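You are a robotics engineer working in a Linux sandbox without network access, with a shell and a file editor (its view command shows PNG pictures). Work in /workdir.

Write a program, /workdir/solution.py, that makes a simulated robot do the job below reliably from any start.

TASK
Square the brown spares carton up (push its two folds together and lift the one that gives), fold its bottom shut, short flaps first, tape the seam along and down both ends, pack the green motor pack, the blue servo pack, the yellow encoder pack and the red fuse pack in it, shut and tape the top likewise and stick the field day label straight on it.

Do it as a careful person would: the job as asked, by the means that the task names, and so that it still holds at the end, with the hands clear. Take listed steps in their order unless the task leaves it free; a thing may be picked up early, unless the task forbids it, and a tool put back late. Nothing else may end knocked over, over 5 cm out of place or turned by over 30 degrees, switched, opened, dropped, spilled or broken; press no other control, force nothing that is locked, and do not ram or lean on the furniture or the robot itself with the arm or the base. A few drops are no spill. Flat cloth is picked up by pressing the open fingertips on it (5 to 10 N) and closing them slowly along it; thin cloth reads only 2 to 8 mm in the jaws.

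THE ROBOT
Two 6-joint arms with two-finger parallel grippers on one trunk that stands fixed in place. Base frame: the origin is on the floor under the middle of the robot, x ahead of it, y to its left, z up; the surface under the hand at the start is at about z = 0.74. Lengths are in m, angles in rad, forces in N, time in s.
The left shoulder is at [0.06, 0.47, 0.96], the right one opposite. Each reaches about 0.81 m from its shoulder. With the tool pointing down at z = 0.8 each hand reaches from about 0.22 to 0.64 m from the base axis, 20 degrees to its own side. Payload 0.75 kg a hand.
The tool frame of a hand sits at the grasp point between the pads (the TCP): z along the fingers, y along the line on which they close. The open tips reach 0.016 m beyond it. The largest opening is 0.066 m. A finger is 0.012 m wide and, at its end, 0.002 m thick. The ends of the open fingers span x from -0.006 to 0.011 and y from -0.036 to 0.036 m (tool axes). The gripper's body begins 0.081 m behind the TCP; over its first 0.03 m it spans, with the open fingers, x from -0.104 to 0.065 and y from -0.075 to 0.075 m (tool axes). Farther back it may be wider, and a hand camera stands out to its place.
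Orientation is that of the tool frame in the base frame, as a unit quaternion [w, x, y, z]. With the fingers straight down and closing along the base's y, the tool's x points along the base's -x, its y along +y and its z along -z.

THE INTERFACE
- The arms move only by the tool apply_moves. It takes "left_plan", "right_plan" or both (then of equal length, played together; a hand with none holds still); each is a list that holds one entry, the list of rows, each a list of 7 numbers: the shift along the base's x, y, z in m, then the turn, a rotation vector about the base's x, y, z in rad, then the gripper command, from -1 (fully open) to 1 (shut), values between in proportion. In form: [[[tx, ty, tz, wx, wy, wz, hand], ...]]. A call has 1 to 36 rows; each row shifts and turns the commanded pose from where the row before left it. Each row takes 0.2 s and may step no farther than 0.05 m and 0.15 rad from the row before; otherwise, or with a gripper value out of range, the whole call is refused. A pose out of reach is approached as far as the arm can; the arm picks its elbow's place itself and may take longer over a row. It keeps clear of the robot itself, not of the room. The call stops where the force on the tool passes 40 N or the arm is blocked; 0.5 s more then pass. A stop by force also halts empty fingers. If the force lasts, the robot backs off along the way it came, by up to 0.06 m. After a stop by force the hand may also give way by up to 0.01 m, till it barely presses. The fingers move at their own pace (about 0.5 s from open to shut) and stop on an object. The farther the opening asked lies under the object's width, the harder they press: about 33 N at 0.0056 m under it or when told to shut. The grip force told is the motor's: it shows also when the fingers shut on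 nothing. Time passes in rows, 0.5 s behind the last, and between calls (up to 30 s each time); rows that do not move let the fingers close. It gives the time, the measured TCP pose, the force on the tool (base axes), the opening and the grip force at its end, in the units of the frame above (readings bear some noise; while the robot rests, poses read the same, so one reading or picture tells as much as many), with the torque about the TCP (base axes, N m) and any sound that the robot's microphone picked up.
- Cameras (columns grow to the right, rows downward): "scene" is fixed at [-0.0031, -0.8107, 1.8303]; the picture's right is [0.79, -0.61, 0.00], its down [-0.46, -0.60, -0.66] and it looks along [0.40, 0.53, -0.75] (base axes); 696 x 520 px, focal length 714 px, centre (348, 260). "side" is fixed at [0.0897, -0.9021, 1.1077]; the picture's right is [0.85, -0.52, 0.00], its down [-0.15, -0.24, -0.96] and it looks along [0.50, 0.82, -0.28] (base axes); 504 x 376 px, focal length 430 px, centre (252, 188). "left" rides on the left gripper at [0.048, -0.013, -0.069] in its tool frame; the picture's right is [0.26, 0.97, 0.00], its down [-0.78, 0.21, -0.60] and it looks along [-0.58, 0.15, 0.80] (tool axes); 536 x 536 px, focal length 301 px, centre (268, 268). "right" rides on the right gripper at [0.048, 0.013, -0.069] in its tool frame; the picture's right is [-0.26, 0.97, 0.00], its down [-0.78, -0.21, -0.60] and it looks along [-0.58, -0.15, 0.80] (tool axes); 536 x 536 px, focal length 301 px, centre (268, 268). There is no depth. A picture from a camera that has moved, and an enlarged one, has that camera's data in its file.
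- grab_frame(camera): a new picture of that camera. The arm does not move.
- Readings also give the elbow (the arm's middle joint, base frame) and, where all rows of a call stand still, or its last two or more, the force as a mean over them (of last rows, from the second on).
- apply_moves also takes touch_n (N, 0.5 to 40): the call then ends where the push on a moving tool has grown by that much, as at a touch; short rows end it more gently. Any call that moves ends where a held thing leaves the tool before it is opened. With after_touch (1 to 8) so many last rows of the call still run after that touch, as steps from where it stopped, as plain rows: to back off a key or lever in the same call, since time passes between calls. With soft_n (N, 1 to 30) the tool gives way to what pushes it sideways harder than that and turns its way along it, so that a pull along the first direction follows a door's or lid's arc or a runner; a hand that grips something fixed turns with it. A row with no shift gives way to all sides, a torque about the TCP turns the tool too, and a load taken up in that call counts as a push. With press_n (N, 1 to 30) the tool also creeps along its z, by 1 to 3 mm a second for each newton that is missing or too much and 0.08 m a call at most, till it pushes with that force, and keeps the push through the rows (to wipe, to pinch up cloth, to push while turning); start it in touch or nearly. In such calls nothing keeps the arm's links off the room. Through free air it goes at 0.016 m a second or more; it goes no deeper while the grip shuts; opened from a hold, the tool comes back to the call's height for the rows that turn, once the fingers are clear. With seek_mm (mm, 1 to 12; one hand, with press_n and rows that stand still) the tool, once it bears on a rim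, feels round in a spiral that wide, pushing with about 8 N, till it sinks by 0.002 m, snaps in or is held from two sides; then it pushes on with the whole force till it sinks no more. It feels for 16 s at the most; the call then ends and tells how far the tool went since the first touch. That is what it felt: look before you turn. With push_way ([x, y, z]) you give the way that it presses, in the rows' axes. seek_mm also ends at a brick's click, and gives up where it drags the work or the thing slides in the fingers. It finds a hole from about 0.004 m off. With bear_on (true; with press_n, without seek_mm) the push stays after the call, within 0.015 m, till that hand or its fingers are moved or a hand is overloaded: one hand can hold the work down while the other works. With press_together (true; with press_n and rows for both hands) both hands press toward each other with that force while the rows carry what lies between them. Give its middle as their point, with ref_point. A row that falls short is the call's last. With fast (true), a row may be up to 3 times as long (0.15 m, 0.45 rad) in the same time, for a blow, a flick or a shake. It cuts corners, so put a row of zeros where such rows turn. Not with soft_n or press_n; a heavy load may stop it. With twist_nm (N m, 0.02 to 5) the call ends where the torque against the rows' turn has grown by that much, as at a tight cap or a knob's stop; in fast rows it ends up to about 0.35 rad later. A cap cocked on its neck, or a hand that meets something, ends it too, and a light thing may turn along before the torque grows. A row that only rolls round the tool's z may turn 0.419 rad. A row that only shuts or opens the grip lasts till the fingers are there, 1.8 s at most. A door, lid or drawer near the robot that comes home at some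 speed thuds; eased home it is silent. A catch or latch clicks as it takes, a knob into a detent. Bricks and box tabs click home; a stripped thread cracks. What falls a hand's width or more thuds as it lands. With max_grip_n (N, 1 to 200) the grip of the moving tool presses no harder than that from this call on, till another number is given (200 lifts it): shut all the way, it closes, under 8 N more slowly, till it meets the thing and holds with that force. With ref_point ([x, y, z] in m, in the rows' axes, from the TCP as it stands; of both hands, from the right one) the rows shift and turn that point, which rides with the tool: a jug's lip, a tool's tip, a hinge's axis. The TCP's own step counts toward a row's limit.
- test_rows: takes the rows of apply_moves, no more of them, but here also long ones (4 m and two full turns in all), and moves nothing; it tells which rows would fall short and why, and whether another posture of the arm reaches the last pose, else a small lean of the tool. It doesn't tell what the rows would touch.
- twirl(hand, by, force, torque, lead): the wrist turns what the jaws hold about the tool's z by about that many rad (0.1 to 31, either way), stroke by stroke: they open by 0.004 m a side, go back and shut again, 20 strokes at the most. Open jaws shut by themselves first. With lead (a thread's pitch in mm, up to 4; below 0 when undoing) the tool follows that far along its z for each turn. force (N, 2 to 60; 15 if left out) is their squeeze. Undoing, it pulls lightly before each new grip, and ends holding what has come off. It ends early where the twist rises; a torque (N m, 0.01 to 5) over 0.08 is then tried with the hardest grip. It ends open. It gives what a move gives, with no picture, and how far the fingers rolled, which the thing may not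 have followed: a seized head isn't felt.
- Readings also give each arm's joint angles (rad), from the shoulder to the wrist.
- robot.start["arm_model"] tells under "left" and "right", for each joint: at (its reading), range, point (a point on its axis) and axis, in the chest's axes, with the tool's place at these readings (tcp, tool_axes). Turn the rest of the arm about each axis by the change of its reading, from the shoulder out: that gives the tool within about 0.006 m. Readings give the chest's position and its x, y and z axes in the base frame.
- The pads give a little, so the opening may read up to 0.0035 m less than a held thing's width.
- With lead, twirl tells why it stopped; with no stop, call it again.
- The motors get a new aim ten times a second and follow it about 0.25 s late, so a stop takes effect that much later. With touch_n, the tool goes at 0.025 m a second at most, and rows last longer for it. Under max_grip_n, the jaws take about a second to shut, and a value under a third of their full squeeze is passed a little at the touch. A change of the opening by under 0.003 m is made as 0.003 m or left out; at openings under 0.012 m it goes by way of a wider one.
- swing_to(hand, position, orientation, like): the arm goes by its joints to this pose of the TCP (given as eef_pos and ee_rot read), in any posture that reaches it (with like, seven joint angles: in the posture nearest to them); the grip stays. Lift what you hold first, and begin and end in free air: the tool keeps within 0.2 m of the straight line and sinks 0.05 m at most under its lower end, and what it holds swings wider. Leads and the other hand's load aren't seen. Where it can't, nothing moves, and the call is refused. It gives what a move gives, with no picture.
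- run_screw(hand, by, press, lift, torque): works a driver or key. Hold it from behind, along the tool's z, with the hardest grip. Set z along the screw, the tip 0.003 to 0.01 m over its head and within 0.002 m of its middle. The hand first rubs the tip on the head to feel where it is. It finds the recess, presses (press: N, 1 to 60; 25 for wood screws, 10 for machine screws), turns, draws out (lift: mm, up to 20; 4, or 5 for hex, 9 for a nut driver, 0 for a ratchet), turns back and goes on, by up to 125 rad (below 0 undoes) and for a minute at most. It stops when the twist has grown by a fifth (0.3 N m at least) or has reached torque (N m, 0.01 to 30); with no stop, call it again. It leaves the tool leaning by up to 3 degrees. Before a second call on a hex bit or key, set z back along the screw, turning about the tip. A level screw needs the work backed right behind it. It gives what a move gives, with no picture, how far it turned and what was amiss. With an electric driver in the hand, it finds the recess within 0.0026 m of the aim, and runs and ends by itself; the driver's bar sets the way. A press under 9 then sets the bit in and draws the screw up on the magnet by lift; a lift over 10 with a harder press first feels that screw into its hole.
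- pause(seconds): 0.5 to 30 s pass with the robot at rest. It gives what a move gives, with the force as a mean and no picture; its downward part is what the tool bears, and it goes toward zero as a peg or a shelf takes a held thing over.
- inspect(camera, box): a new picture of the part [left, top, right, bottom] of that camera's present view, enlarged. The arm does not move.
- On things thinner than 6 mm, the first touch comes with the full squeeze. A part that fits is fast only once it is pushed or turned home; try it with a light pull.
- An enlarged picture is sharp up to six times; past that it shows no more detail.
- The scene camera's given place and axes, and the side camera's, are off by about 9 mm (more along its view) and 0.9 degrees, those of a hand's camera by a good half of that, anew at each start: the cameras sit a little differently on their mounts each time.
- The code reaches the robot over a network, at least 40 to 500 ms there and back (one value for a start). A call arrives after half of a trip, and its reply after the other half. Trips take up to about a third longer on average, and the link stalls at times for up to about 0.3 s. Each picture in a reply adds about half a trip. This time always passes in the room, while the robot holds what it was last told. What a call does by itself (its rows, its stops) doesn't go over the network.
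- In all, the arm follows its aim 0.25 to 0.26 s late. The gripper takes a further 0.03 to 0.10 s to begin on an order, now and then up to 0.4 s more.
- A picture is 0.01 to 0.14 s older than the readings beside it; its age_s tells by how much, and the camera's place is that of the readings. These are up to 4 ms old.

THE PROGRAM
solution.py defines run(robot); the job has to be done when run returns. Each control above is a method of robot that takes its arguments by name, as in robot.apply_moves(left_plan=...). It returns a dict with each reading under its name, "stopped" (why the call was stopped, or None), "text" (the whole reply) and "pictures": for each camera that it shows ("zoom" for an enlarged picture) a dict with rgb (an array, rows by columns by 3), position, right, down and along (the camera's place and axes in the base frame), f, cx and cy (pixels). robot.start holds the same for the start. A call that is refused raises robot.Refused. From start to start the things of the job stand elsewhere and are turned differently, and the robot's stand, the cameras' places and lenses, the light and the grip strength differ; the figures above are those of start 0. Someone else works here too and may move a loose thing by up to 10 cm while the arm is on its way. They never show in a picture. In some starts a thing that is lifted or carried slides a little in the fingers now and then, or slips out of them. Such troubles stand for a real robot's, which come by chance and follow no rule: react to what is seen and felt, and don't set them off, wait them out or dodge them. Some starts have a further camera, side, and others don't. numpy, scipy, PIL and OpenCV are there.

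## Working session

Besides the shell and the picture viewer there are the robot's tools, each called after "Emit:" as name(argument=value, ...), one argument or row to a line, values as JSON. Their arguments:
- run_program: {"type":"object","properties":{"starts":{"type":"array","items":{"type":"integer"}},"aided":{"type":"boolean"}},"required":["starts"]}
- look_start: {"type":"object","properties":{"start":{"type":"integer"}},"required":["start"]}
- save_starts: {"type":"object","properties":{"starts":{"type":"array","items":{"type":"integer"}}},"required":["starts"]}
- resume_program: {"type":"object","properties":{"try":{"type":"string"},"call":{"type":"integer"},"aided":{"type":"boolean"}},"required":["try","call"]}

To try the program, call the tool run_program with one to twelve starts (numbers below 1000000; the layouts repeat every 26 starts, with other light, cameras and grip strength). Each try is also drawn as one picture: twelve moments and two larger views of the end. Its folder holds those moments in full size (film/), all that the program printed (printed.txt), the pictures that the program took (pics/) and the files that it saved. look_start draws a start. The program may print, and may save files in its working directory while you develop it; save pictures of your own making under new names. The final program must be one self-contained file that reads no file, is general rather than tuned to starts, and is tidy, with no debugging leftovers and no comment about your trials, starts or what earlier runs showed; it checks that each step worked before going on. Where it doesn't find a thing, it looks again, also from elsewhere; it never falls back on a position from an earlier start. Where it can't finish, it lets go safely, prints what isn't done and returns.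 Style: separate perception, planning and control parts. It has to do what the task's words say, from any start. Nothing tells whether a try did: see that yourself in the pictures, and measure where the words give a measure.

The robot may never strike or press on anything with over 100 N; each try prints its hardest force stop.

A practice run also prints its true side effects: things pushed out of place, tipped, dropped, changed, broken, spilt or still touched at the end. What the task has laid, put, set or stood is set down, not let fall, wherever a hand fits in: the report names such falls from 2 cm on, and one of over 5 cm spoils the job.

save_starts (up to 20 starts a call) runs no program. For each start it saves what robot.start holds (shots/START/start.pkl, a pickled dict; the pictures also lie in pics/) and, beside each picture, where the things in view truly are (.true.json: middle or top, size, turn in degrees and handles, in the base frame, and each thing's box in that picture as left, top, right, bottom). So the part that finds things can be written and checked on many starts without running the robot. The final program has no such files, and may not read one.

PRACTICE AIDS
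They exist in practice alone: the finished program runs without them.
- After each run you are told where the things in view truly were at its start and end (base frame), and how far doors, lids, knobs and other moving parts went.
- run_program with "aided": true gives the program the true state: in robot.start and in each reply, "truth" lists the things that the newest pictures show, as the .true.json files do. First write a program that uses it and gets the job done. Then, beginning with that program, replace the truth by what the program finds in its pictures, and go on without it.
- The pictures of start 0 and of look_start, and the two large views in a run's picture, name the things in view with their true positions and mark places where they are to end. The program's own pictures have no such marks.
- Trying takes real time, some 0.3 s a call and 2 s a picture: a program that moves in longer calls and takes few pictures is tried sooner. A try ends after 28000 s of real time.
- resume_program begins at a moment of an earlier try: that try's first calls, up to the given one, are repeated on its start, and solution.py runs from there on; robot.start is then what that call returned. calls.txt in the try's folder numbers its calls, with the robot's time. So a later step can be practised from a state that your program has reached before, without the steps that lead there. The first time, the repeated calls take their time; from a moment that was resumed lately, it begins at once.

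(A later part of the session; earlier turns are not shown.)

```bash
cd /workdir; wc -l src/*.py; cat src/e_moves.py
```

```text
   248 src/a_geom.py
   171 src/b_things.py
   161 src/c_view.py
   349 src/d_see.py
   283 src/e_moves.py
   460 src/f_plan.py
   200 src/g_rig.py
   158 src/h_hands.py
   405 src/j_job.py
   163 src/y_dev.py
  2598 total


# ======================================================================
# Planning: the paths on which the hands work on the things. Angles given as plain numbers are in degrees.
# ======================================================================

MAX_GAP = 0.066
TIP = vec(0.0025, 0, 0.016)  # the point between the fingertips, in the tool frame
CAMERA, CAMERA_AIM = vec(0.048, 0, -0.069), 31  # where a hand's camera sits, and how far off the tool's z it sees best


def tip_at(R, point):
    return Pose(point - R @ TIP, R)


def lean(toward, tilt):
    """The tool's axes when it leans back from upright toward a direction; the jaws close across that direction."""
    way, c, s = heading(bearing(toward)), math.cos(rad(tilt)), math.sin(rad(tilt))
    return axes_zx(-s * way - c * Z, c * way - s * Z)


def watching(target, toward, distance, slant):
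    """The pose from which a hand's camera looks at a target, standing off toward a direction."""
    eye = target - distance * lean(toward, slant)[:, 2]
    R = lean(toward, slant - CAMERA_AIM)
    return Pose(eye - R @ CAMERA, R)


# For the left hand (the right one mirrors it): its place, the point of the table that it points at, and its roll.
SURVEY = (((0.36, 0.34, 1.08), (0.38, 0.33), 0), ((0.25, 0.35, 1.05), (0.45, 0.3), -30),
          ((0.3, 0.2, 1.15), (0.58, 0), 0), ((0.36, 0.14, 1.12), (0.42, -0.12), 0),
          ((0.4, 0.18, 1.1), (0.4, 0.14), 0), ((0.5, 0.22, 0.98), (0.56, 0.08), 0),
          ((0.5, 0.32, 1.0), (0.42, 0.12), -70), ((0.42, 0.12, 0.95), (0.44, 0.05), -110),
          ((0.34, 0.13, 0.97), (0.5, 0.16), -60), ((0.28, 0.28, 0.96), (0.44, 0.15), 70),
          ((0.44, 0.15, 1.0), (0.38, 0.1), 100), ((0.46, 0.4, 1.04), (0.45, 0.2), 120),
          ((0.36, 0.55, 1.08), (0.44, 0.58), 20), ((0.45, 0.58, 1.06), (0.45, 0.6), -60))


def surveying(side, shoulder):
    """Poses from which a hand's camera sees the table from many sides; the two hands keep out of each other's way."""
    poses, mirror = [], vec(1, SIGN[side], 1)
    for place, target, roll in SURVEY[::SIGN[side]]:
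        way = mirror * (vec(*target, TABLE) - place)
        poses.append(Pose(mirror * place, turn(way, SIGN[side] * rad(roll))
                          @ axes_zx(way, (shoulder - mirror * place) * (1, 1, 0))))
    return poses


def dragging(start, goal, spot, shoulder, tilt, force=9):
    """Fingertips pressed on a spot of the flat carton take it from one place to another."""
    frames = [start.middle.toward(goal.middle, k) for k in np.linspace(0, 1, 5)]
    toward = frames[2].inv()(shoulder) - spot
    poses = [frame * tip_at(lean(toward, tilt), spot + Z * 0.009) for frame in frames]
    pulls = [0.5 * force * unit(b.p - a.p + 1e-6) for a, b in zip(poses, poses[1:])]
    return ([poses[0].shifted(Z * 0.09), poses[0].shifted(Z * 0.012), poses[0].pushing(-Z * force)]
            + [pose.pushing(pull - Z * force) for pose, pull in zip(poses[1:], pulls)]
            + [poses[-1].shifted(Z * 0.012), poses[-1].shifted(Z * 0.09)])


def at_fold(frame, side, x, z, tilt=40, inward=0.0, down=0.0):
    """Shut fingers that point at one of the lying carton's two outer folds."""
    way = SIGN[side] * frame.R[:, 0]
    R = axes_zy(way * math.tan(rad(tilt)) - Z, -frame.R[:, 0])
    return tip_at(R, frame((x, 0, z))).pushing(inward * way - down * Z)


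def at_rising_fold(frame, angle, inward=0.0, down=0.0, outside=0.0, above=0.0):
    x, z = vec(LONG / 2 + outside, 0.002 + above) + SHORT * heading(rad(angle))[:2]
    return at_fold(frame, "right", x, z, 40 - 0.3 * min(angle, 60), inward, down)


FOLD_PUSH = ((2, 14), (8, 14), (15, 10), (30, 6), (50, 4), (70, 3), (90, 3))  # angle and force as the fold rises
OVERBEND = (100, 112, 125, 134)
STOP_AT_FOLD = -LONG / 2 - 0.006  # where the left fingers stand, for the carton to be pushed against
BESIDE_FOLDS = {"left": -LONG / 2 - 0.022, "right": LONG / 2 + SHORT + 0.022}


def squaring(frame):
    """The outline of both hands' moves in squaring the carton up."""
    paths = {side: [at_fold(frame, side, x, z) for z in (0.1, 0.004)] for side, x in BESIDE_FOLDS.items()}
    paths["left"] += [at_fold(frame, "left", STOP_AT_FOLD, 0.004)] + leaving_fold(frame)
    paths["right"] += [at_rising_fold(frame, angle) for angle in (2, 30, 60, 90) + OVERBEND]
    return paths


def leaving_fold(frame):
    return [at_fold(frame, "left", -0.13, 0.035), at_fold(frame, "left", -0.26, 0.14)]


def clamp_axis(carton):
    """The line on which both hands hold the carton between them: the y axis of this frame."""
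    if isinstance(carton, Sleeve):
        return carton.middle * flat_pose(0, 0, carton.rise[2] / 2 + BOARD, math.pi / 2)
    return carton.frame.shifted(Z * (0.095 if carton.inverted else 0.084))


def fork(side, axis, roll, out=0.0, force=0.0, tilt=13):
    """Parted fingertips on one end of the carton; the y axis of the frame runs from hand to hand."""
    way = SIGN[side] * axis.R[:, 1]
    R = turn(axis.R[:, 1], rad(roll)) @ lean(way, 90 - tilt * math.cos(rad(roll)))
    return tip_at(R, axis.p + way * (END + out)).pushing(-force * way)


def carrying(side, start, goal, first, roll, tilt, force=8):
    """One hand's part in moving the carton between both hands, rolling it over on the way or else sliding it."""
    def pose(axis, done, out=0.0, push=0.0, up=0.0):
        return fork(side, axis.shifted(Z * up), first + done * roll, out, push, tilt)

    ends = [Pose((*end.p[:2], TABLE + 0.16), end.R) if roll else end for end in (start, goal)]
    return ([pose(start, 0, 0.04, up=0.17), pose(start, 0, 0.022, up=0.01), pose(start, 0, 0.003), pose(start, 0, 0, force)]
            + [pose(ends[0].toward(ends[1], k), k, 0, force) for k in np.linspace(0, 1, 9)]
            + [pose(goal, 1, 0, force, -0.002), pose(goal, 1, 0.022, up=0.01), pose(goal, 1, 0.04, up=0.17)])


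def on_flap(carton, way, angle, radius, off, shift=0.0):
    """A point by the flap that hinges toward a direction: so far from the hinge and off its outer face; and its normal."""
    short = abs(way @ carton.frame.R[:, 1]) > 0.5
    hinge = carton.frame((0, shift, carton.hinge - INSET * short)) + way * ((END if short else SIDE) - BOARD / 2)
    c, s = math.cos(rad(angle)), math.sin(rad(angle))
    normal = c * way + s * Z
    return hinge + radius * (c * Z - s * way) + off * normal, normal


# The paths on the flaps have two poses on the way in and three on the way out. The hand leans by so much more than usual.


def folding_short(carton, side, more):
    """Bends a short flap far into the carton, so that it stays down. The hand rights itself to clear the hinge."""
    way = SIGN[side] * carton.frame.R[:, 1]
    first = min(math.degrees(carton.flaps[SIDES.index(side)]), 0) - 20

    def pose(angle, force=0.0):
        point, normal = on_flap(carton, way, angle, np.interp(angle, (0, 40), (0.056, 0.036)), 0.005)
        return tip_at(lean(way, np.interp(angle, (100, 150), (31, 15)) + more), point).pushing(-force * normal)

    return ([pose(first).shifted(Z * 0.08), pose(first)]
            + [pose(angle, np.interp(angle, (0, 53), (0, 7))) for angle in np.linspace(0, 156, 11)]
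            + [pose(100), pose(55), pose(55).shifted(Z * 0.09)])


def folding_long(carton, side, more):
    """Folds a long flap down: the left hand the far one, the right hand the near one."""
    way = SIGN[side] * carton.frame.R[:, 0]
    R = lean(SIGN[side] * carton.frame.R[:, 1], 45 + 10 * SIGN[side] + more)
    first = min(math.degrees(carton.flaps[2 + SIDES.index(side)]), 0) - 15

    def pose(angle, force=0.0):
        edge, _ = on_flap(carton, way, angle, FLAP, 0, 0.05 - SIGN[side] * 0.012)
        c, s = math.cos(rad(max(angle, 0))), math.sin(rad(max(angle, 0)))
        return tip_at(R, edge + (0.017 * s + 0.01 * c) * way + (0.006 * s - 0.017 * c) * Z).pushing(
            -force * (c * way + s * Z))

    start = pose(first).shifted(way * 0.01)
    return ([start.shifted(Z * 0.07), start]
            + [pose(angle, np.interp(angle, (-50, 30), (0, 6))) for angle in np.linspace(first, 90, 10)]
            + [pose(70), pose(30), pose(30).shifted(Z * 0.06)])


def spreading(carton, side, more):
    """Bends a long flap outward, so that a hand fits into the carton. The hand keeps high till it is past the short flap."""
    way = SIGN[side] * carton.frame.R[:, 0]

    def pose(angle, force=0.0):
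        point, normal = on_flap(carton, way, -angle, np.interp(angle, (0, 35, 70), (0.056, 0.064, 0.056)), -0.004, 0.065)
        tilt = np.interp(angle, (20, 70), (39, 49)) if side == "left" else 25
        return tip_at(lean(SIGN[side] * carton.frame.R[:, 1], tilt + more), point).pushing(force * normal)

    start = pose(-max(math.degrees(carton.flaps[2 + SIDES.index(side)]), 0)).shifted(-way * 0.015)
    return ([start.shifted(Z * 0.07), start]
            + [pose(angle, np.interp(angle, (0, 40), (1.5, 6))) for angle in np.linspace(0, 108, 8)]
            + [pose(70), pose(40), pose(40).shifted(Z * 0.08)])


def holding_flaps(carton):
    """The open left fingers press both long flaps flat."""
    pose = carton.frame * tip_at(lean(heading(rad(75)), 55), vec(0, 0.04, carton.top + 0.005))
    return [pose.shifted(Z * 0.12), pose.shifted(Z * 0.05), pose.pushing(-Z * 12)]


def holding_aside(carton):
    """The shut left fingers keep the far flap down, beside the tape's way."""
    pose = carton.frame * tip_at(lean(heading(rad(52)), 62), vec(0.05, 0.05, carton.top + 0.005))
    return [pose.shifted(Z * 0.035), pose.shifted(Z * 0.003), pose.pushing(-Z * 9)]


def gun_grip(tilt=31):
    """The right hand's pose in the gun's frame."""
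    return Pose((-0.037, -0.018, -0.008), lean(-X, tilt))


def sagged(grip, times=1.0):
    """The grip once the lifted gun has sagged in the jaws."""
    return grip.toward(Pose((0.005, -0.002, 0.001), turn(Y, rad(6))).inv() * grip, times)


def fetching(pose):
    """The way down to the lying gun."""
    return [pose.shifted(Z * 0.17), pose.shifted(Z * 0.035), pose]


# The roller's way over the carton: its place along the seam and over the top, the gun's slope, and the forces with
# which it presses along the seam and down. The hand rests between these runs.
NEAR, FAR = -END - ROLLER_RADIUS, END + ROLLER_RADIUS
TAPE_RUNS = {
    "come": ((NEAR - 0.03, 0.04, 62, 0, 0), (NEAR - 0.018, -0.053, 70, 0, 0)),
    "meet near end": ((NEAR, -0.053, 70, 5, 0),),
    "climb": ((NEAR, -0.015, 68, 5, 0), (NEAR, 0, 66, 3, -2), (NEAR + 0.004, 0.02, 63, 0, -2), (0.015 - END, 0.02, 60, 1, 0),
              (0.018 - END, ROLLER_RADIUS, 60, 0, 8), (-0.05, ROLLER_RADIUS, 60, 0, 8)),
    "run": ((0.04, ROLLER_RADIUS, 45, 0, 8), (0.098, ROLLER_RADIUS, 30, 0, 8)),
    "round": ((0.108, ROLLER_RADIUS, 25, 0, 4), (END + 0.003, 0.011, 25, 0, 1), (FAR + 0.007, 0.004, 25, 0, 0),
              (FAR + 0.007, -0.008, 25, 0, 0)),
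    "meet far end": ((FAR, -0.008, 25, -4, 0),),
    "cut": ((FAR, -0.025, 26, -4, 0), (FAR, -0.05, 36, -4, 0), (FAR, -0.056, 55, -3, 0), (FAR + 0.01, -0.065, 55, 0, 0),
            (FAR + 0.025, -0.05, 55, 0, 0)),
    "leave": ((FAR + 0.028, 0.03, 55, 0, 0), (0.05, 0.07, 60, 0, 0), (-0.15, 0.06, 60, 0, 0))}


def taping(carton, grip, runs=TAPE_RUNS):
    """The right hand's path for these runs of a taping."""
    seam = carton.frame.R[:, 1]

    def pose(place, height, slope, forward, down):
        roller, (c, s, _) = carton.frame((0, place, carton.top + height)), heading(rad(slope))
        R = axes_zx(-carton.frame.R[:, 0], -c * seam - s * Z)
        return (Pose(roller - R @ GUN_ROLLER, R) * grip).pushing(forward * seam - down * Z, roller)

    return [pose(*point) for run in runs for point in TAPE_RUNS[run]]


def pack_grip(size, tilt=8, sideways=0):
    """The hand's pose in a pack's frame: the jaws close along its y, and the hand leans toward its x."""
    return tip_at(turn(X, rad(sideways)) @ lean(X, tilt), Z * (size[2] / 2 - 0.016))


# Where the packs go, in the middle of the carton where the short flaps pass them: across the seam, and on what.
LAYOUT = {"green": (0.029, None), "blue": (-0.031, None), "yellow": (-0.033, "blue"), "red": (0.036, "green")}


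def stowed(carton, name, sizes):
    """A pack's frame as the hand lets go of it in the carton, and as it then lies.

    On the floor a pack lies along the seam and goes in tilted, for the hand to clear the wall; on top it lies across.
    """
    across, below = LAYOUT[name]
    size, level = sizes[name], 2 * BOARD + (sizes[below][2] if below else 0)
    lying = carton.frame * flat_pose(across, 0, level + size[2] / 2, rad(180 if below else -90))
    tilt = 0.0 if below else math.copysign(rad(10), across)
    return lying.turned(turn(carton.frame.R[:, 1], -tilt)).shifted(Z * abs(tilt) * size[1] / 2), lying


def descent(pose, height=0.09):
    """The way down to a pose along the tool's own axis."""
    return [pose.shifted(-pose.R[:, 2] * height), pose.shifted(-pose.R[:, 2] * 0.03), pose]


def label_grip(pitch, flip, skew=0):
    """The hand's pose in the label's frame as it pinches the free end."""
    R = turn(Z, rad(skew)) @ axes_zx(vec(1, 0, -math.tan(rad(pitch))), flip * Y)
    return tip_at(R, vec(0.018 - LABEL[0] / 2, 0, -0.003))


def peeling(label, flip, skew):
    """Three poses to the label's free end, and three away with it."""
    pose = label * label_grip(20, flip, skew)
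    back = -unit(pose.R[:, 2] * (1, 1, 0))
    return ([pose.shifted(0.05 * back + 0.1 * Z), pose.shifted(0.04 * back), pose]
            + [pose.shifted(label.R @ vec(-x, 0, z)) for x, z in ((0.03, 0.015), (0.08, 0.06), (0.08, 0.14))])


def laying(place, flip, skew):
    """Four poses lower the hanging label so that its far end lands first; in three more the fingers draw off it."""
    R = label_grip(35, flip, skew).R

    def pose(height, back=0.0):
        return place * tip_at(R, vec(LABEL[0] / 2 - math.sqrt(0.075 ** 2 - min(height, 0.05) ** 2) - back, 0, height))

    return [pose(0.1), pose(0.055), pose(0.03), pose(0.004), pose(0.006, 0.02), pose(0.015, 0.05), pose(0.08, 0.09)]


def dabbing(place, x, tilt):
    """Parted fingertips press the label on, leaning toward its far end."""
    pose = place * tip_at(lean(X, tilt), X * x)
    return [pose.shifted(Z * 0.015), pose.pushing(-Z * 8), pose.shifted(Z * 0.015)]
```

```bash
cd /workdir; cat src/j_job.py
```

```text
# ======================================================================
# Control: the job
# ======================================================================


class Job:
    """The steps of the job. Each one checks its result, and can be begun again after trouble."""

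    def __init__(self, robot):
        self.troubles = (Trouble, robot.Refused)
        self.rig = Rig(robot)
        self.planner = Planner({side: self.rig[side].model for side in SIDES}, None)
        self.hands = Hands(self.rig, self.planner)
        self.eyes = Eyes(robot, self.rig)
        self.scout = Scout(self.eyes, self.hands)
        self.work = None  # the frame in which the carton is best worked on
        self.packed = {}  # the blocks of the packs in the carton, in its frame
        self.in_hand = None  # the name of what a hand holds, with its grasp
        self.gun_place = None

    @property
    def things(self):
        return self.planner.world.things

    @property
    def carton(self):
        return self.things["carton"]

    def steps(self):
        return [("finding the things", self.scout.survey),
                ("making room", self.make_room),
                ("squaring the carton up", self.square),
                ("standing it bottom up", self.stand),
                ("folding its bottom shut", self.fold),
                ("taping its bottom", self.tape),
                ("turning it over", self.turn_over),
                ("opening its top wide", self.spread),
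                *[("packing the " + TITLES[name], functools.partial(self.pack, name)) for name in PACKS],
                ("folding its top shut", self.fold),
                ("taping its top", self.tape),
                ("sticking the label on", self.label),
                ("clearing the hands", self.finish)]

    def attempt(self, words, step):
        for _ in range(5):
            try:
                step()
                return True
            except self.troubles as trouble:
                print("Trouble in %s: %s." % (words, trouble))
                self.recover()
        return False

    def recover(self):
        """Draw the hands clear, and set down what they hold."""
        def set_down():
            name, grasp = self.in_hand
            if self.rig[grasp.side].gap < (0.01 if name == "gun" else grasp.block.size[1] - 0.0045):
                self.let_go(grasp.side)
            elif name == "gun":
                self.return_gun()
            else:
                self.put(name, grasp, grasp.block)

        actions = [functools.partial(self.hands.withdraw, side) for side in SIDES] + [set_down] * bool(self.in_hand)
        for action in actions:
            try:
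                action()
            except self.troubles as trouble:
                print("Trouble in drawing clear: %s." % trouble)

    def let_go(self, side):
        self.hands.hold(side)
        self.in_hand = self.planner.world.lifted = None

    def approach(self, name, plan):
        """Bring the hands to the start of the move that plan() gives for a thing, seeing that it still lies there."""
        for _ in range(4):
            move, before = plan(), self.things[name]
            self.hands.begin(move)
            if self.scout.stays(name, list(move.paths)):
                if self.things[name] is not before:
                    move = plan()
                    self.hands.begin(move)
                return move
        raise Trouble("the %s doesn't stay put" % TITLES[name])

    def reach(self, paths, speed=0.15):
        """Go along paths in free air, and make sure to be at their ends."""
        self.rig.go(paths, speed)
        self.rig.settle(list(paths))
        self.expect(paths, 0.008, "a hand is held up on its way")

    def expect(self, sides, tolerance, complaint):
        if any(self.rig[side].pose.gap(self.rig[side].aim)[0] > tolerance for side in sides):
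            raise Trouble(complaint)

    def finish(self):
        for side in SIDES:
            self.hands.rest(side)

    # ---- the packs

    def take(self, name, side, stowing=False):
        grasp = self.approach(name, lambda: self.planner.grasp(name, side, self.things[name], stowing))
        self.reach(part(grasp, 1, 2))
        self.rig.go(part(grasp, 2), 0.06)
        self.expect([side], 0.008, "the hand doesn't get down to the " + TITLES[name])
        self.rig.set_jaws(side, min(grasp.block.size[:2]) - 0.008)
        misses = np.abs(self.rig[side].gap - 0.001 - grasp.block.size[:2])
        if misses.min() > 0.006:
            self.rig.set_jaws(side, grasp.gap)
            raise Trouble("the jaws missed the " + TITLES[name])
        if misses[0] < misses[1] - 0.003:
            grasp = grasp._replace(block=Block(grasp.block.pose, grasp.block.size[[1, 0, 2]]))
        self.hands.hold(side, Block(Pose(), grasp.block.size), grasp.grip)
        self.in_hand = name, grasp
        self.planner.world.lifted = name
        self.rig.go({side: grasp.paths[side][1::-1]}, 0.1)
        return grasp

    def lower(self, grasp, path):
        """Set a held pack down along a path, and leave it."""
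        side = grasp.side
        self.hands.travel(side, path)
        self.reach({side: path[1]}, 0.1)
        self.rig.go({side: path[2].pushing(-Z)}, 0.04)
        self.expect([side], 0.012, "the pack doesn't get down to its place")
        self.rig.go({side: path[2]})
        self.rig.set_jaws(side, grasp.block.size[1] + 0.009)
        self.let_go(side)
        self.rig.go({side: path[1::-1]}, 0.1)

    def put(self, name, grasp, block):
        self.lower(grasp, descent(block.pose * grasp.grip))
        self.things[name] = block
        self.scout.locate(name, sights=self.scout.sights([grasp.side]))

    def hand_over(self, name, side):
        grasp = self.take(name, side)
        self.put(name, grasp, self.planner.handing_over(name, grasp))

    def park(self, traffic):
        """Move the packs that are in the way."""
        planner = self.planner
        for _ in range(12):
            names = [name for name in PACKS if planner.in_the_way(name, traffic, self.work)]
            if not names:
                return
            name, side = planner.first_to_move(names)
            if side == "right":
                self.hand_over(name, side)
            else:
                grasp = self.take(name, side)
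                self.put(name, grasp, planner.parking(name, grasp, traffic))
        raise Trouble("the packs can't be got out of the way")

    def pack(self, name):
        planner = self.planner
        if not planner.can(planner.grasp, name, "right", self.things[name], True):
            self.hand_over(name, "left")
        self.scout.locate("carton")
        grasp = self.take(name, "right", True)
        sizes = {**{other: block.size for other, block in self.packed.items()}, name: grasp.block.size}
        release, lying = stowed(self.carton, name, sizes)
        self.lower(grasp, descent(release * grasp.grip, 0.16))
        del self.things[name]
        self.packed[name] = Block(self.carton.frame.inv() * lying, grasp.block.size)

    # ---- the carton

    def make_room(self):
        """Clear the packs away, and drag the flat carton to where both hands can square it up."""
        planner = self.planner
        self.work = self.work or planner.work_place()
        for _ in range(8):
            way = planner.way(self.carton, planner.squaring_place(self.carton))
            self.park(planner.traffic(way, self.work))
            if len(way) == 1:
                return
            move = self.approach("carton", lambda: planner.drag(self.carton, way[1]))
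            self.rig.go(part(move, 1, 2))
            self.rig.go(part(move, 2, -2), 0.05, 0.25)
            self.rig.go(part(move, -2))
            self.things["carton"] = way[1]
            self.scout.locate("carton")
        raise Trouble("the flat carton doesn't get to its place")

    def square(self):
        for above in (0, -0.003, 0.003, 0):
            if self.scout.locate("carton").angle > rad(86):
                return
            self.raise_walls(above)
        raise Trouble("the carton doesn't stay square")

    def raise_walls(self, above):
        """Push the two folds together so that the right one rises, and bend the walls on past square till they stay."""
        rig = self.rig
        self.approach("carton", lambda: Move(squaring(self.carton.frame), 0))
        frame, angle = self.carton.frame, math.degrees(self.carton.angle)
        rig.go({side: at_fold(frame, side, x, 0.015) for side, x in BESIDE_FOLDS.items()})
        rig.go({side: at_fold(frame, side, x, 0, down=2) for side, x in BESIDE_FOLDS.items()}, 0.03)
        left, right = (frame.shifted(Z * (rig[side].pose(TIP)[2] - TABLE)) for side in SIDES)
        angle = angle if angle > 10 else math.degrees(FLAT)
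        rig.go({"left": at_fold(left, "left", BESIDE_FOLDS["left"], 0.004)})
        self.reach({"left": at_fold(left, "left", STOP_AT_FOLD, 0.004),
                    "right": at_rising_fold(right, angle, outside=0.015, above=above)}, 0.05)
        rig.go({"left": at_fold(left, "left", STOP_AT_FOLD, 0, down=3)}, 0.03)
        pushes = [(angle, 3)] + [(rise, force) for rise, force in FOLD_PUSH if rise > angle]
        rig.go({"left": [at_fold(left, "left", STOP_AT_FOLD, 0, inward=force / 3, down=3) for _, force in pushes],
                "right": [at_rising_fold(right, rise, force, above=above) for rise, force in pushes]}, 0.045)
        rig.go({"right": at_rising_fold(right, 90, 2, 8)})
        rig.go({"left": leaving_fold(left)})
        rig.go({"right": [at_rising_fold(right, rise, 2, 8) for rise in OVERBEND]}, 0.06)
        rig.pause(8)
        rig.go({"right": [at_rising_fold(right, rise, above=0.004) for rise in OVERBEND[::-1]]
                + [at_rising_fold(right, 88, above=0.03), at_rising_fold(right, 88, above=0.08)]}, 0.06)
        self.things["carton"] = Sleeve(frame, rad(88))

    def carry(self, goal, axis, rolls):
        """Take the carton between both hands, and set it down as the goal with their line on this axis."""
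        rig = self.rig
        move = self.approach("carton", lambda: self.planner.carry(clamp_axis(self.carton), axis, rolls)[0])
        self.reach(part(move, 1, 2))
        rig.go(part(move, 2, 4), 0.05)
        if abs(norm(rig["left"].pose(TIP) - rig["right"].pose(TIP)) - 2 * END) > 0.015:
            raise Trouble("the hands haven't got the carton between them")
        rig.go(part(move, 4, -3), 0.06, 0.4)
        rig.go(part(move, -3, -2), 0.04)
        rig.go(part(move, -2), 0.1)
        self.things["carton"] = goal
        self.scout.locate("carton")

    def slide(self, frame):
        goal = self.carton.moved(frame)
        self.carry(goal, clamp_axis(goal), (0,))

    def arrange(self, anyway=False):
        """Slide the carton back to its work place if it has strayed. Between the hands it also comes quite square."""
        distance, angle = self.carton.frame.gap(self.work)
        if anyway or distance > 0.015 or angle > rad(5):
            self.slide(self.work)

    def stand(self):
        self.carry(Carton(self.work, True, (0, 0, 0, 0)), self.work.shifted(Z * (FLAP + TALL / 2)), (90,))

    def turn_over(self):
        self.arrange()
        goal = Carton(self.work, False, (0, 0, 0, 0))
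        self.carry(goal, clamp_axis(goal), (180, -180))

    def bend(self, bending, seconds, rests):
        """Bend two flaps and hold them for a while; returns the angles of all four as they are then seen to rest."""
        self.arrange()
        move = self.approach("carton", lambda: self.planner.on_flaps(bending, self.carton))
        self.reach(part(move, 1, 2))
        self.rig.go(part(move, 2, -3), 0.045)
        self.rig.pause(seconds)
        self.rig.go(part(move, -3), 0.08)
        flaps = np.degrees(self.carton.flaps)
        flaps[slice(0, 2) if bending is folding_short else slice(2, 4)] = rests
        self.things["carton"] = self.carton.folded(*flaps)
        return np.degrees(self.scout.locate("carton").flaps)

    def fold(self):
        if self.bend(folding_short, 10, 90)[:2].min() < 60:
            raise Trouble("a short flap doesn't stay down")
        if self.bend(folding_long, 8, 52)[2:].min() < 30:
            raise Trouble("a long flap doesn't stay down")

    def spread(self):
        if self.bend(spreading, 3, -60)[2:].max() > -30:
            raise Trouble("a long flap doesn't stay out")

    # ---- the tape

    def take_gun(self):
        gun = self.scout.locate("gun")
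        self.gun_place = self.gun_place or gun.frame
        grasp = self.approach("gun", self.planner.gun_grasp)
        self.reach(part(grasp, 1, 2))
        self.rig.go(part(grasp, 2), 0.05)
        self.rig.set_jaws("right", 0)
        if abs(self.rig["right"].gap - gun.handle.size[1]) > 0.0045:
            self.rig.set_jaws("right", grasp.gap)
            raise Trouble("the jaws missed the tape gun")
        self.hold_gun(grasp)
        self.rig.go({"right": grasp.paths["right"][1::-1]}, 0.08)
        self.hold_gun(grasp._replace(grip=sagged(grasp.grip, 0.5)))

    def hold_gun(self, grasp):
        self.hands.hold("right", Gun(Pose()), grasp.grip, GUN_WEIGHT, GUN_BALANCE)
        self.in_hand = "gun", grasp
        self.planner.world.lifted = "gun"

    def sight_gun(self):
        """See how the gun lies in the hand, which the left hand faces."""
        hand, grasp = self.rig["right"].pose, self.in_hand[1]
        gun = find_held_gun([self.eyes.read(self.eyes.view(camera)) for camera in ("left", "scene")],
                            Gun(hand * grasp.grip.inv()))
        if gun is None:
            raise Trouble("the tape gun is not to be seen in the hand")
        self.hold_gun(grasp._replace(grip=gun.frame.inv() * hand))

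    def return_gun(self):
        move = self.planner.gun_return(self.gun_place, self.in_hand[1].grip)
        path = move.paths["right"]
        self.hands.begin(move)
        self.reach({"right": path[1]})
        self.rig.go({"right": path[2]}, 0.03)
        self.things["gun"] = Gun(move.frame)
        self.let_go("right")
        self.rig.go({"right": path[2].shifted(-Z * 0.002)})
        self.rig.set_jaws("right", move.gap)
        self.rig.go({"right": path[1::-1]}, 0.1)

    def roll(self, run, speed, spin=0.6):
        self.rig.go({"right": taping(self.carton, self.in_hand[1].grip, [run])}, speed, spin)

    def meet(self, run):
        """Press the roller on an end of the carton, and take the carton to be where the roller comes to rest."""
        arm, roller = self.rig["right"], self.in_hand[1].grip.inv()(GUN_ROLLER)
        seam = self.carton.frame.R[:, 1]
        for _ in range(3):
            self.roll(run, 0.03)
            beyond = (arm.pose(roller) - arm.aim(roller)) @ seam
            self.things["carton"] = self.carton.moved(self.carton.frame.shifted(beyond * seam))
            if abs(beyond) < 0.003:
                break

    def run_tape(self):
        """Hold the flaps shut with the left hand, and run the gun up one end, along the seam and down the other end."""
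        def plan():
            return Move({"right": taping(self.carton, self.in_hand[1].grip), "left": holding_flaps(self.carton)}, MAX_GAP)

        rig = self.rig
        self.approach("carton", plan)
        self.sight_gun()
        self.hands.begin(plan())
        holding = holding_flaps(self.carton)
        rig.go({"left": holding[1]})
        rig.go({"left": holding[2]}, 0.05)
        self.things["carton"] = self.carton.folded(90, 90, 90, 90)
        self.reach({"right": taping(self.carton, self.in_hand[1].grip, ["come"])}, 0.06)
        self.meet("meet near end")
        self.roll("climb", 0.03)
        aside = holding_aside(self.carton)
        rig.go({"left": rig["left"].aim.slack().shifted(Z * 0.03 + self.carton.frame.R[:, 1] * 0.01)}, 0.06)
        rig.set_jaws("left", 0)
        rig.go({"left": aside}, 0.06)
        self.roll("run", 0.04)
        self.roll("round", 0.02)
        rig.settle(["right"], tries=1)
        self.meet("meet far end")
        self.roll("cut", 0.02, 0.2)
        rig.go({"left": aside[0].shifted(Z * 0.05)}, 0.06)
        self.roll("leave", 0.12)

    def tape(self):
        if not self.in_hand:
            self.arrange(self.carton.inverted)
            self.take_gun()
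        self.run_tape()
        self.return_gun()
        self.scout.locate("carton")
        if not all(tape_shown(self.scout.look_at_end(side), self.carton, side) for side in SIDES):
            raise Trouble("the tape doesn't run all along the seam and down both ends")

    # ---- the label

    def label(self):
        rig, planner = self.rig, self.planner
        self.scout.locate("feeder")
        goal = planner.labelling_place()
        if goal is not self.carton:
            self.slide(goal.frame)
        self.scout.locate("feeder", [planner.labelling()[0].side])
        way = self.approach("feeder", lambda: planner.labelling()[0])
        side, other = way.side, OTHER[way.side]
        self.reach(part(way, 1, 2))
        self.reach(part(way, 2, 3), 0.04)
        rig.set_jaws(side, 0)
        rig.go(part(way, 3), 0.03)
        path = laying(way.place, way.flip, way.skew)
        self.hands.travel(side, path)
        self.reach({side: path[1]}, 0.05)
        rig.go({side: path[2:4]}, 0.03)
        dabs = [dabbing(way.place, x, way.tilt) for x in (0.031, 0.005, -0.033)]
        self.hands.travel(other, [dabs[0][0].shifted(Z * 0.05)] + sum(dabs, []), 0.03, other_stays=True)
        rig.go({other: dabs[0] + dabs[1][:2]}, 0.04)
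        rig.set_jaws(side, 0.008)
        rig.go({side: path[4:]}, 0.03)
        rig.go({other: dabs[1][2:] + dabs[2] + [dabs[2][0].shifted(Z * 0.08)]}, 0.04)


def run(robot):
    job = Job(robot)
    steps = job.steps()
    for k, (words, step) in enumerate(steps):
        if not job.attempt(words, step):
            print("Not done: " + ", ".join(words for words, _ in steps[k:]) + ".")
            return
    print("The job is done.")
```

```bash
cd /workdir; cat src/d_see.py
```

```text
# ======================================================================
# Perception: colours and shapes
# ======================================================================

MAT_COLOUR = vec(112, 140, 139)

# Hue (degrees), its tolerance and the least saturation, in the plane of log(red/green) and log(blue/green).
HUES = {"green": (214, 16, 0.33), "blue": (132, 26, 0.27), "yellow": (275, 12, 0.45), "red": (353, 24, 0.38),
        "brown": (299, 30, 0.17), "orange": (295, 16, 0.62), "mat": (183, 24, 0.09)}


def ramp(values, width):
    return np.clip(0.5 + values / width, 0, 1)


def white_balance(views):
    """The gains that give the mat its usual colour in these pictures of one camera."""
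    pixels = np.concatenate([view.rgb[::4, ::4][view.clear[::4, ::4] > 0] for view in views]) + 2.0
    red, blue = np.log(pixels[:, [0, 2]] / pixels[:, [1]]).T
    mat = (np.abs(red + 0.23) < 0.14) & (np.abs(blue) < 0.15) & (pixels[:, 1] > 70)
    return MAT_COLOUR / np.median(pixels[mat], 0) if mat.sum() > 200 else np.ones(3)


class Sight:
    """A placed picture, read as how far each pixel is of each colour."""

    def __init__(self, view, gains):
        self.view = view
        rgb = (cv2.GaussianBlur(view.rgb.astype(np.float32), (0, 0), 0.7) + 2) * gains.astype(np.float32)
        red, blue = np.log(rgb[..., 0] / rgb[..., 1]), np.log(rgb[..., 2] / rgb[..., 1])
        self.hue, self.saturation = np.degrees(np.arctan2(blue, red)), np.hypot(red, blue)
        self.light = rgb.max(2) / MAT_COLOUR.max()
        self.known = {}

    def colour(self, name):
        if name not in self.known:
            if name == "white":
                share = ramp(0.16 - self.saturation, 0.06) * ramp(self.light - 1.25, 0.2)
            elif name == "bench":
                share = ramp(0.07 - self.saturation, 0.03) * ramp(0.3 - np.abs(self.light - 1.0), 0.1)
            else:
                hue, tolerance, least = HUES[name]
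                share = (ramp(tolerance - np.abs(wrap(self.hue - hue, 360)), 8) * ramp(self.saturation - least, least / 2)
                         * ramp(self.light - 0.2, 0.1))
                if name == "mat":
                    share *= ramp(0.42 - self.saturation, 0.06) * ramp(self.light - 0.4, 0.1)
            self.known[name] = (share * self.view.clear).astype(np.float32)
        return self.known[name]

    def evidence(self, name):
        """From 1 where a thing of this colour shows, to -1 where the table does. Print on it counts half."""
        key = "evidence of " + name
            own, mat = self.colour(name), self.colour("mat")
            if name == "white":
                own = cv2.morphologyEx(own, cv2.MORPH_CLOSE, np.ones((9, 9)))
            elif name in PACKS:
                own = np.maximum(own, 0.5 * enclosed(own > 0.5) * (1 - mat))
            against = np.maximum(np.maximum(mat, 0.5 * self.colour("bench")), 0.25)
            signed = (own - against * np.clip(1 - 2 * own, 0, 1) ** 0.5) * self.view.clear
            self.known[key] = cv2.GaussianBlur(signed.astype(np.float32), (0, 0), 1.3)


def enclosed(mask):
    """The convex hulls of a mask's patches."""
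    hulls = np.zeros(mask.shape, np.uint8)
    joined = cv2.morphologyEx(mask.astype(np.uint8), cv2.MORPH_CLOSE, np.ones((5, 5)))
    for outline in cv2.findContours(joined, cv2.RETR_EXTERNAL, cv2.CHAIN_APPROX_SIMPLE)[0]:
        cv2.fillConvexPoly(hulls, cv2.convexHull(outline), 1)
    return hulls


def silhouette(view, pieces):
    """What convex pieces cover in a picture: the slices of their window and a mask of it."""
    local = [view.pose.inv()(points) for points in pieces]
    outlines = [view.centre + view.f * p[:, :2] / np.maximum(p[:, 2:], 0.004) for p in local if p[:, 2].max() > 0.01]
    every = np.concatenate(outlines or [np.zeros((1, 2))])
    low, high = (np.clip(corner, 0, view.clear.shape[::-1]).astype(int) for corner in (every.min(0), every.max(0) + 2))
    mask = np.zeros((high - low)[::-1], np.uint8)
    if mask.size:
        for outline in outlines:
            cv2.fillConvexPoly(mask, cv2.convexHull(((outline - low) * 16).astype(np.int32)), 1, shift=4)
    return (slice(low[1], high[1]), slice(low[0], high[0])), mask


def covered(sights, pieces, image):
    """The sum over all pictures of image(sight) within the pieces' silhouette."""
    total = 0.0
    for sight in sights:
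        window, mask = silhouette(sight.view, pieces)
        if mask.size:
            total += float(np.einsum("ij,ij->", image(sight)[window], mask))
    return total


def share(sights, pieces, image):
    """The mean of image(sight) over the pieces' silhouettes."""
    return covered(sights, pieces, image) / max(covered(sights, pieces, lambda s: s.view.clear.astype(np.float32)), 50)


def best_sights(sights, pieces, count):
    """The pictures that show most of the pieces."""
    areas = [covered([sight], pieces, lambda s: s.view.clear.astype(np.float32)) for sight in sights]
    return [sights[k] for k in np.argsort(areas)[::-1][:count] if areas[k] > 100]


def climb(score, start, steps, halvings=5):
    """Pattern search for the values with the best score."""
    best, steps = np.array(start, float), np.array(steps, float)
    top = score(best)
    for _ in range(halvings + 1):
        for _ in range(12):
            before = best
            for step in np.diag(steps):
                for trial in (best + step, best - step):
                    if (value := score(trial)) > top:
                        best, top = trial, value
                        break
            if best is before:
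                break
            if (value := score(2 * best - before)) > top:
                best, top = 2 * best - before, value
        steps = steps / 2
    return best


def fit_shape(sights, colour, shape, start, steps, count=6):
    """The values for which shape(values), a list of convex pieces, covers the colour best; and how well (0 to 1)."""
    sights = best_sights(sights, shape(start), count)
    values = climb(lambda v: covered(sights, shape(v), lambda s: s.evidence(colour)), start, steps)
    return values, share(sights, shape(values), lambda s: s.evidence(colour))


# The part of the table that the arms can reach, as a frame and its half sizes.
WORK_AREA = flat_pose(0.48, -0.1, TABLE, 0), 0.28, 0.75


def seen_from_above(sights, points, image):
    """The mean of image(sight) at points over the pictures that show them, and the number of those."""
    total, count = np.zeros(points.shape[:2]), np.zeros(points.shape[:2])
    for sight in sights:
        view = sight.view
        way = view.pose.p - points
        shown = view.sample(points, view.clear) * (way[..., 2] > 0.3 * np.linalg.norm(way, axis=2))
        shown = shown * (way @ view.pose.R[:, 2] < 0)
        total += shown * view.sample(points, image(sight))
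        count += shown
    return total / np.maximum(count, 1), count


def likely_places(sights, colour, size, height, count=3, step=0.004):
    """Where a rectangle of this colour may lie at a height over the table: the best (x, y, yaw)."""
    area, half_x, half_y = WORK_AREA
    points = grid(area.shifted(Z * height), half_x, half_y, step)
    mean, shown = seen_from_above(sights, points, lambda s: s.evidence(colour))
    mean = (mean * shown / (shown + 0.5)).astype(np.float32)
    near = np.minimum(*(np.hypot(points[..., 0] - 0.06, points[..., 1] - y) for y in (0.47, -0.47))) < 0.76
    half = step * round((norm(size[:2]) / 2 + 0.015) / step)
    cells = grid(Pose(), half, half, step)
    yaws, scores = np.radians(np.arange(-90, 90, 7.5)), []
    for yaw in yaws:
        distance = Block(flat_pose(0, 0, 0, yaw), (size[0], size[1], 1)).distance(cells)
        inside, ring = distance < 0, (distance > 0.005) & (distance < 0.015)
        scores.append(cv2.filter2D(mean, -1, inside / inside.sum())
                      - 0.7 * cv2.filter2D(np.maximum(mean, 0), -1, ring / ring.sum()))
    score, turned, places = np.max(scores, 0) * near * (points[..., 0] < 0.7), np.argmax(scores, 0), []
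    while len(places) < count and score.max() > 0.1:
        cell = np.unravel_index(score.argmax(), score.shape)
        places.append((*points[cell][:2], yaws[turned[cell]]))
        score[np.linalg.norm(points - points[cell], axis=2) < 0.7 * size[0]] = 0
    return places


# ======================================================================
# Perception: the things. Each finder returns None where the pictures don't show its thing.
# ======================================================================


def find_pack(sights, name):
    """The pack as a block on the table, on whichever face it lies; the block's x is its longer side."""
    a, b, c = PACKS[name]
    found = []
    for place in likely_places(sights, name, (a, b), c / 2, 5):
        near = best_sights(sights, [standing_on(TABLE, (a, b, c), *place).corners()], 5)
        fits = []
        for (size, favour), spun in itertools.product((((a, b, c), 1.0), ((a, c, b), 0.92), ((b, c, a), 0.9)), range(4)):
            values, _ = fit_shape(near, name, lambda v: [standing_on(TABLE, size, *v).corners()],
                                  place + Z * spun * math.pi / 4, (0.006, 0.006, 0.15))
            block = standing_on(TABLE, size, *values)
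            fits.append((favour * covered(near, [block.corners()], lambda s: s.evidence(name)), block))
        block = max(fits, key=lambda fit: fit[0])[1]
        quality = share(near, [block.corners()], lambda s: s.evidence(name))
        printed = share(near, [block.corners()], lambda s: s.view.clear * ramp(0.3 - s.saturation, 0.1)
                        * ramp(s.light - 0.6, 0.2) * (1 - s.colour("mat")))
        if quality > 0.3 and printed > 0.1:
            found.append((quality, block))
    return max(found, key=lambda fit: fit[0])[1] if found else None


def find_flat_carton(sights):
    """The flat carton. The slits between its upper flaps tell which way round it lies."""
    def fitted(start):
        return fit_shape(sights, "brown", lambda v: Sleeve.flat(*v).pieces(), start, (0.008, 0.008, 0.06), 8)

    for place in likely_places(sights, "brown", (LONG + SHORT, TALL + 2 * FLAP), 0.005, 2, 0.008):
        values, quality = fitted(place)
        if quality > 0.7:
            values = min((values, values + Z * math.pi), key=lambda v: slit_light(sights, Sleeve.flat(*v).frame))
            return Sleeve.flat(*fitted(values)[0])
    return None


def slit_light(sights, frame):
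    darkest = []
    for y in (-0.09, 0.09):
        points = grid(frame * Pose((SHORT - LONG / 2, y, 0.01)), 0.012, 0.02, 0.001)
        mean, shown = seen_from_above(sights, points, lambda s: s.light)
        if shown.min() > 0:
            darkest.append(mean.mean(0).min() / np.median(mean))
    return min(darkest, default=1.0)


def find_sleeve(sights, guess):
    """The lying carton near a guess."""
    def sleeve(v):
        angle = float(np.clip(v[3], FLAT, rad(135)))
        return Sleeve(flat_pose(*v[:2], TABLE, v[2]) * Pose(-X * SHORT / 2 * math.cos(angle)), angle)

    starts = [Sleeve(guess.frame, angle) for angle in (FLAT, rad(35), rad(88))]
    fits = [fit_shape(sights, "brown", lambda v: sleeve(v).pieces(), (*start.middle.p[:2], start.frame.yaw, start.angle),
                      (0.012, 0.012, 0.08, 0.15)) for start in starts]
    values, quality = max(fits, key=lambda fit: covered(sights, sleeve(fit[0]).pieces(), lambda s: s.evidence("brown")))
    return sleeve(values) if quality > 0.6 else None


def find_carton(sights, guess):
    """The standing carton near a guess. Flaps that its outline doesn't show keep their guessed angles."""
    def carton(v):
        return Carton(flat_pose(*v[:2], TABLE, v[2]), guess.inverted, np.minimum(v[3:], math.pi / 2))

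    values, quality = fit_shape(sights, "brown", lambda v: carton(v).pieces(),
                                (*guess.frame.p[:2], guess.frame.yaw, *guess.flaps), (0.012, 0.012, 0.08) + (0.15,) * 4)
    return carton(values) if quality > 0.6 else None


def find_gun(sights):
    """The lying tape gun, from its red hub and handle."""
    def gun(v):
        return Gun(flat_pose(*v[:2], TABLE + GUN_LEVEL, v[2]) * Pose(-GUN_HUB))

    found = []
    for x, y, _ in likely_places(sights, "red", (0.065, 0.065), GUN_LEVEL + 0.026, 4):
        roll = [drum(Pose((x, y, TABLE)), 0, 0, 0.054, 0, 0.054)]
        near = best_sights(sights, roll, 6)
        if share(near, roll, lambda s: s.colour("orange")) > 0.25:
            yaw = max(np.radians(range(0, 360, 6)),
                      key=lambda yaw: covered(near, gun((x, y, yaw)).pieces(), lambda s: s.colour("red")))
            found.append(fit_shape(near, "red", lambda v: gun(v).pieces(), (x, y, yaw), (0.004, 0.004, 0.05)))
    values, quality = max(found, key=lambda fit: fit[1], default=(None, 0))
    return gun(values) if quality > 0.45 else None


def find_held_gun(sights, guess):
    """The tape gun in the hand near a guess. It can tip and slide only along the faces that the jaws hold."""
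    def gun(v):
        return Gun(guess.frame * Pose((v[0], 0, v[1]), turn(Y, v[2])))

    def score(v):
        return (covered(sights, gun(v).pieces(), lambda s: s.evidence("red"))
                + covered(sights, [gun(v).roll()], lambda s: s.evidence("orange")))

    found = gun(max((climb(score, (0, 0, tip), (0.004, 0.004, 0.03)) for tip in (-0.12, 0, 0.12)), key=score))
    return found if share(sights, found.pieces(), lambda s: s.colour("red")) > 0.25 else None


def find_feeder(sights):
    """The feeder with its label; its dark top shows beyond the label's stuck end."""
    level = TABLE + FEEDER_HEIGHT
    found = []
    for place in likely_places(sights, "white", LABEL, FEEDER_HEIGHT, 5):
        (x, y, yaw), quality = fit_shape(sights, "white", lambda v: [standing_on(level, LABEL, *v).corners()], place,
                                         (0.004, 0.004, 0.08))
        for frame in (flat_pose(x, y, level, yaw + k) for k in (0, math.pi)):
            beyond = grid(frame * Pose((0.068, 0, 0)), 0.012, 0.025, 0.004)
            dark = seen_from_above(sights, beyond, lambda s: ramp(0.7 - s.light, 0.2))[0].mean()
            if quality > 0.45 and dark > 0.6:
                found.append((quality + dark, Feeder(frame)))
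    return max(found, key=lambda fit: fit[0])[1] if found else None


def tape_shown(sight, carton, side):
    """Whether tape, which is of a fuller colour than the card beside it, covers one half of the seam and its end."""
    stations = [(y, 0) for y in (0.01, 0.04, 0.07, 0.1)] + [(END, -0.015), (END, -0.03)]
    points = carton.frame([[(x, SIGN[side] * y, carton.top + z) for x in (-0.056, -0.048, -0.006, 0.006, 0.048, 0.056)]
                           for y, z in stations])
    fullness = sight.view.sample(points, cv2.blur(sight.saturation, (5, 5)))
    fullness[sight.view.sample(points, sight.view.clear) == 0] = np.nan
    return bool((np.fmin(*fullness[:, 2:4].T) - np.fmin.reduce(fullness[:, [0, 1, 4, 5]], 1) > 0.15).all())


def shown_in_place(sights, colour, thing):
    """Whether the pictures show a thing where it is taken to be, and no better anywhere near by."""
    pivot = Pose(middle(thing))
    pieces = [pivot.inv()(piece) for piece in thing.pieces()]

    def shape(v):
        return [(pivot * flat_pose(*v[:2], 0, v[2]))(piece) for piece in pieces]

    near = best_sights(sights, thing.pieces(), 3)
    best = fit_shape(near, colour, shape, (0, 0, 0), (0.02, 0.02, 0.1))[1]
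    return share(near, thing.pieces(), lambda s: s.evidence(colour)) > max(0.3, best - 0.12)


def table_edge(sights):
    """The x of the table's front edge."""
    points = grid(flat_pose(0.32, -0.1, TABLE, 0), 0.14, 0.35, 0.002)
    mat = seen_from_above(sights, points, lambda s: s.colour("mat"))[0] > 0.3
    return float(np.percentile(points[0, mat.argmax(1), 0][mat.any(1)], 30))


def clutter(sights, edge, known, step=0.01):
    """Points that fill whatever stands on the table besides the known blocks: the room that no picture sees through."""
    area, half_x, half_y = WORK_AREA
    ground = grid(area, half_x, half_y, step / 2)
    bare = seen_from_above(sights, ground, lambda s: np.maximum(s.colour("mat"), s.colour("bench")))[0]
    taken = (bare < 0.3) & (ground[..., 0] > edge + 0.012)
    for block in known:
        level = np.dstack([ground[..., :2], np.full(taken.shape, block.pose.p[2])])
        taken &= block.distance(level) > 0.012 + 0.3 * block.size[2]
    taken = cv2.morphologyEx(taken.astype(np.uint8), cv2.MORPH_OPEN, np.ones((2, 2)))

    def clear_through(sight):
        if "through" not in sight.known:
            pixels = np.dstack(np.meshgrid(*map(np.arange, sight.light.shape[::-1])))
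            cells = (sight.view.on_level(pixels, TABLE) - ground[0, 0])[..., :2] * (1, -1) / (step / 2)
            behind = cv2.remap(bare, cells.astype(np.float32), None, cv2.INTER_NEAREST) > 0.5
            sight.known["through"] = (sight.colour("mat") > 0.85) + np.float32(0.3) * sight.colour("bench") * behind
        return sight.known["through"]

    columns, points = ground[::2, ::2][taken[::2, ::2] > 0][None], []
    for height in np.arange(0, 0.28, step):
        if columns.size:
            points.append(columns[0] + Z * height)
            through, count = seen_from_above(sights, columns + Z * (height + step), clear_through)
            columns = columns[:, (count * through)[0] < 0.8]
    return np.concatenate(points or [np.zeros((1, 3))])
```

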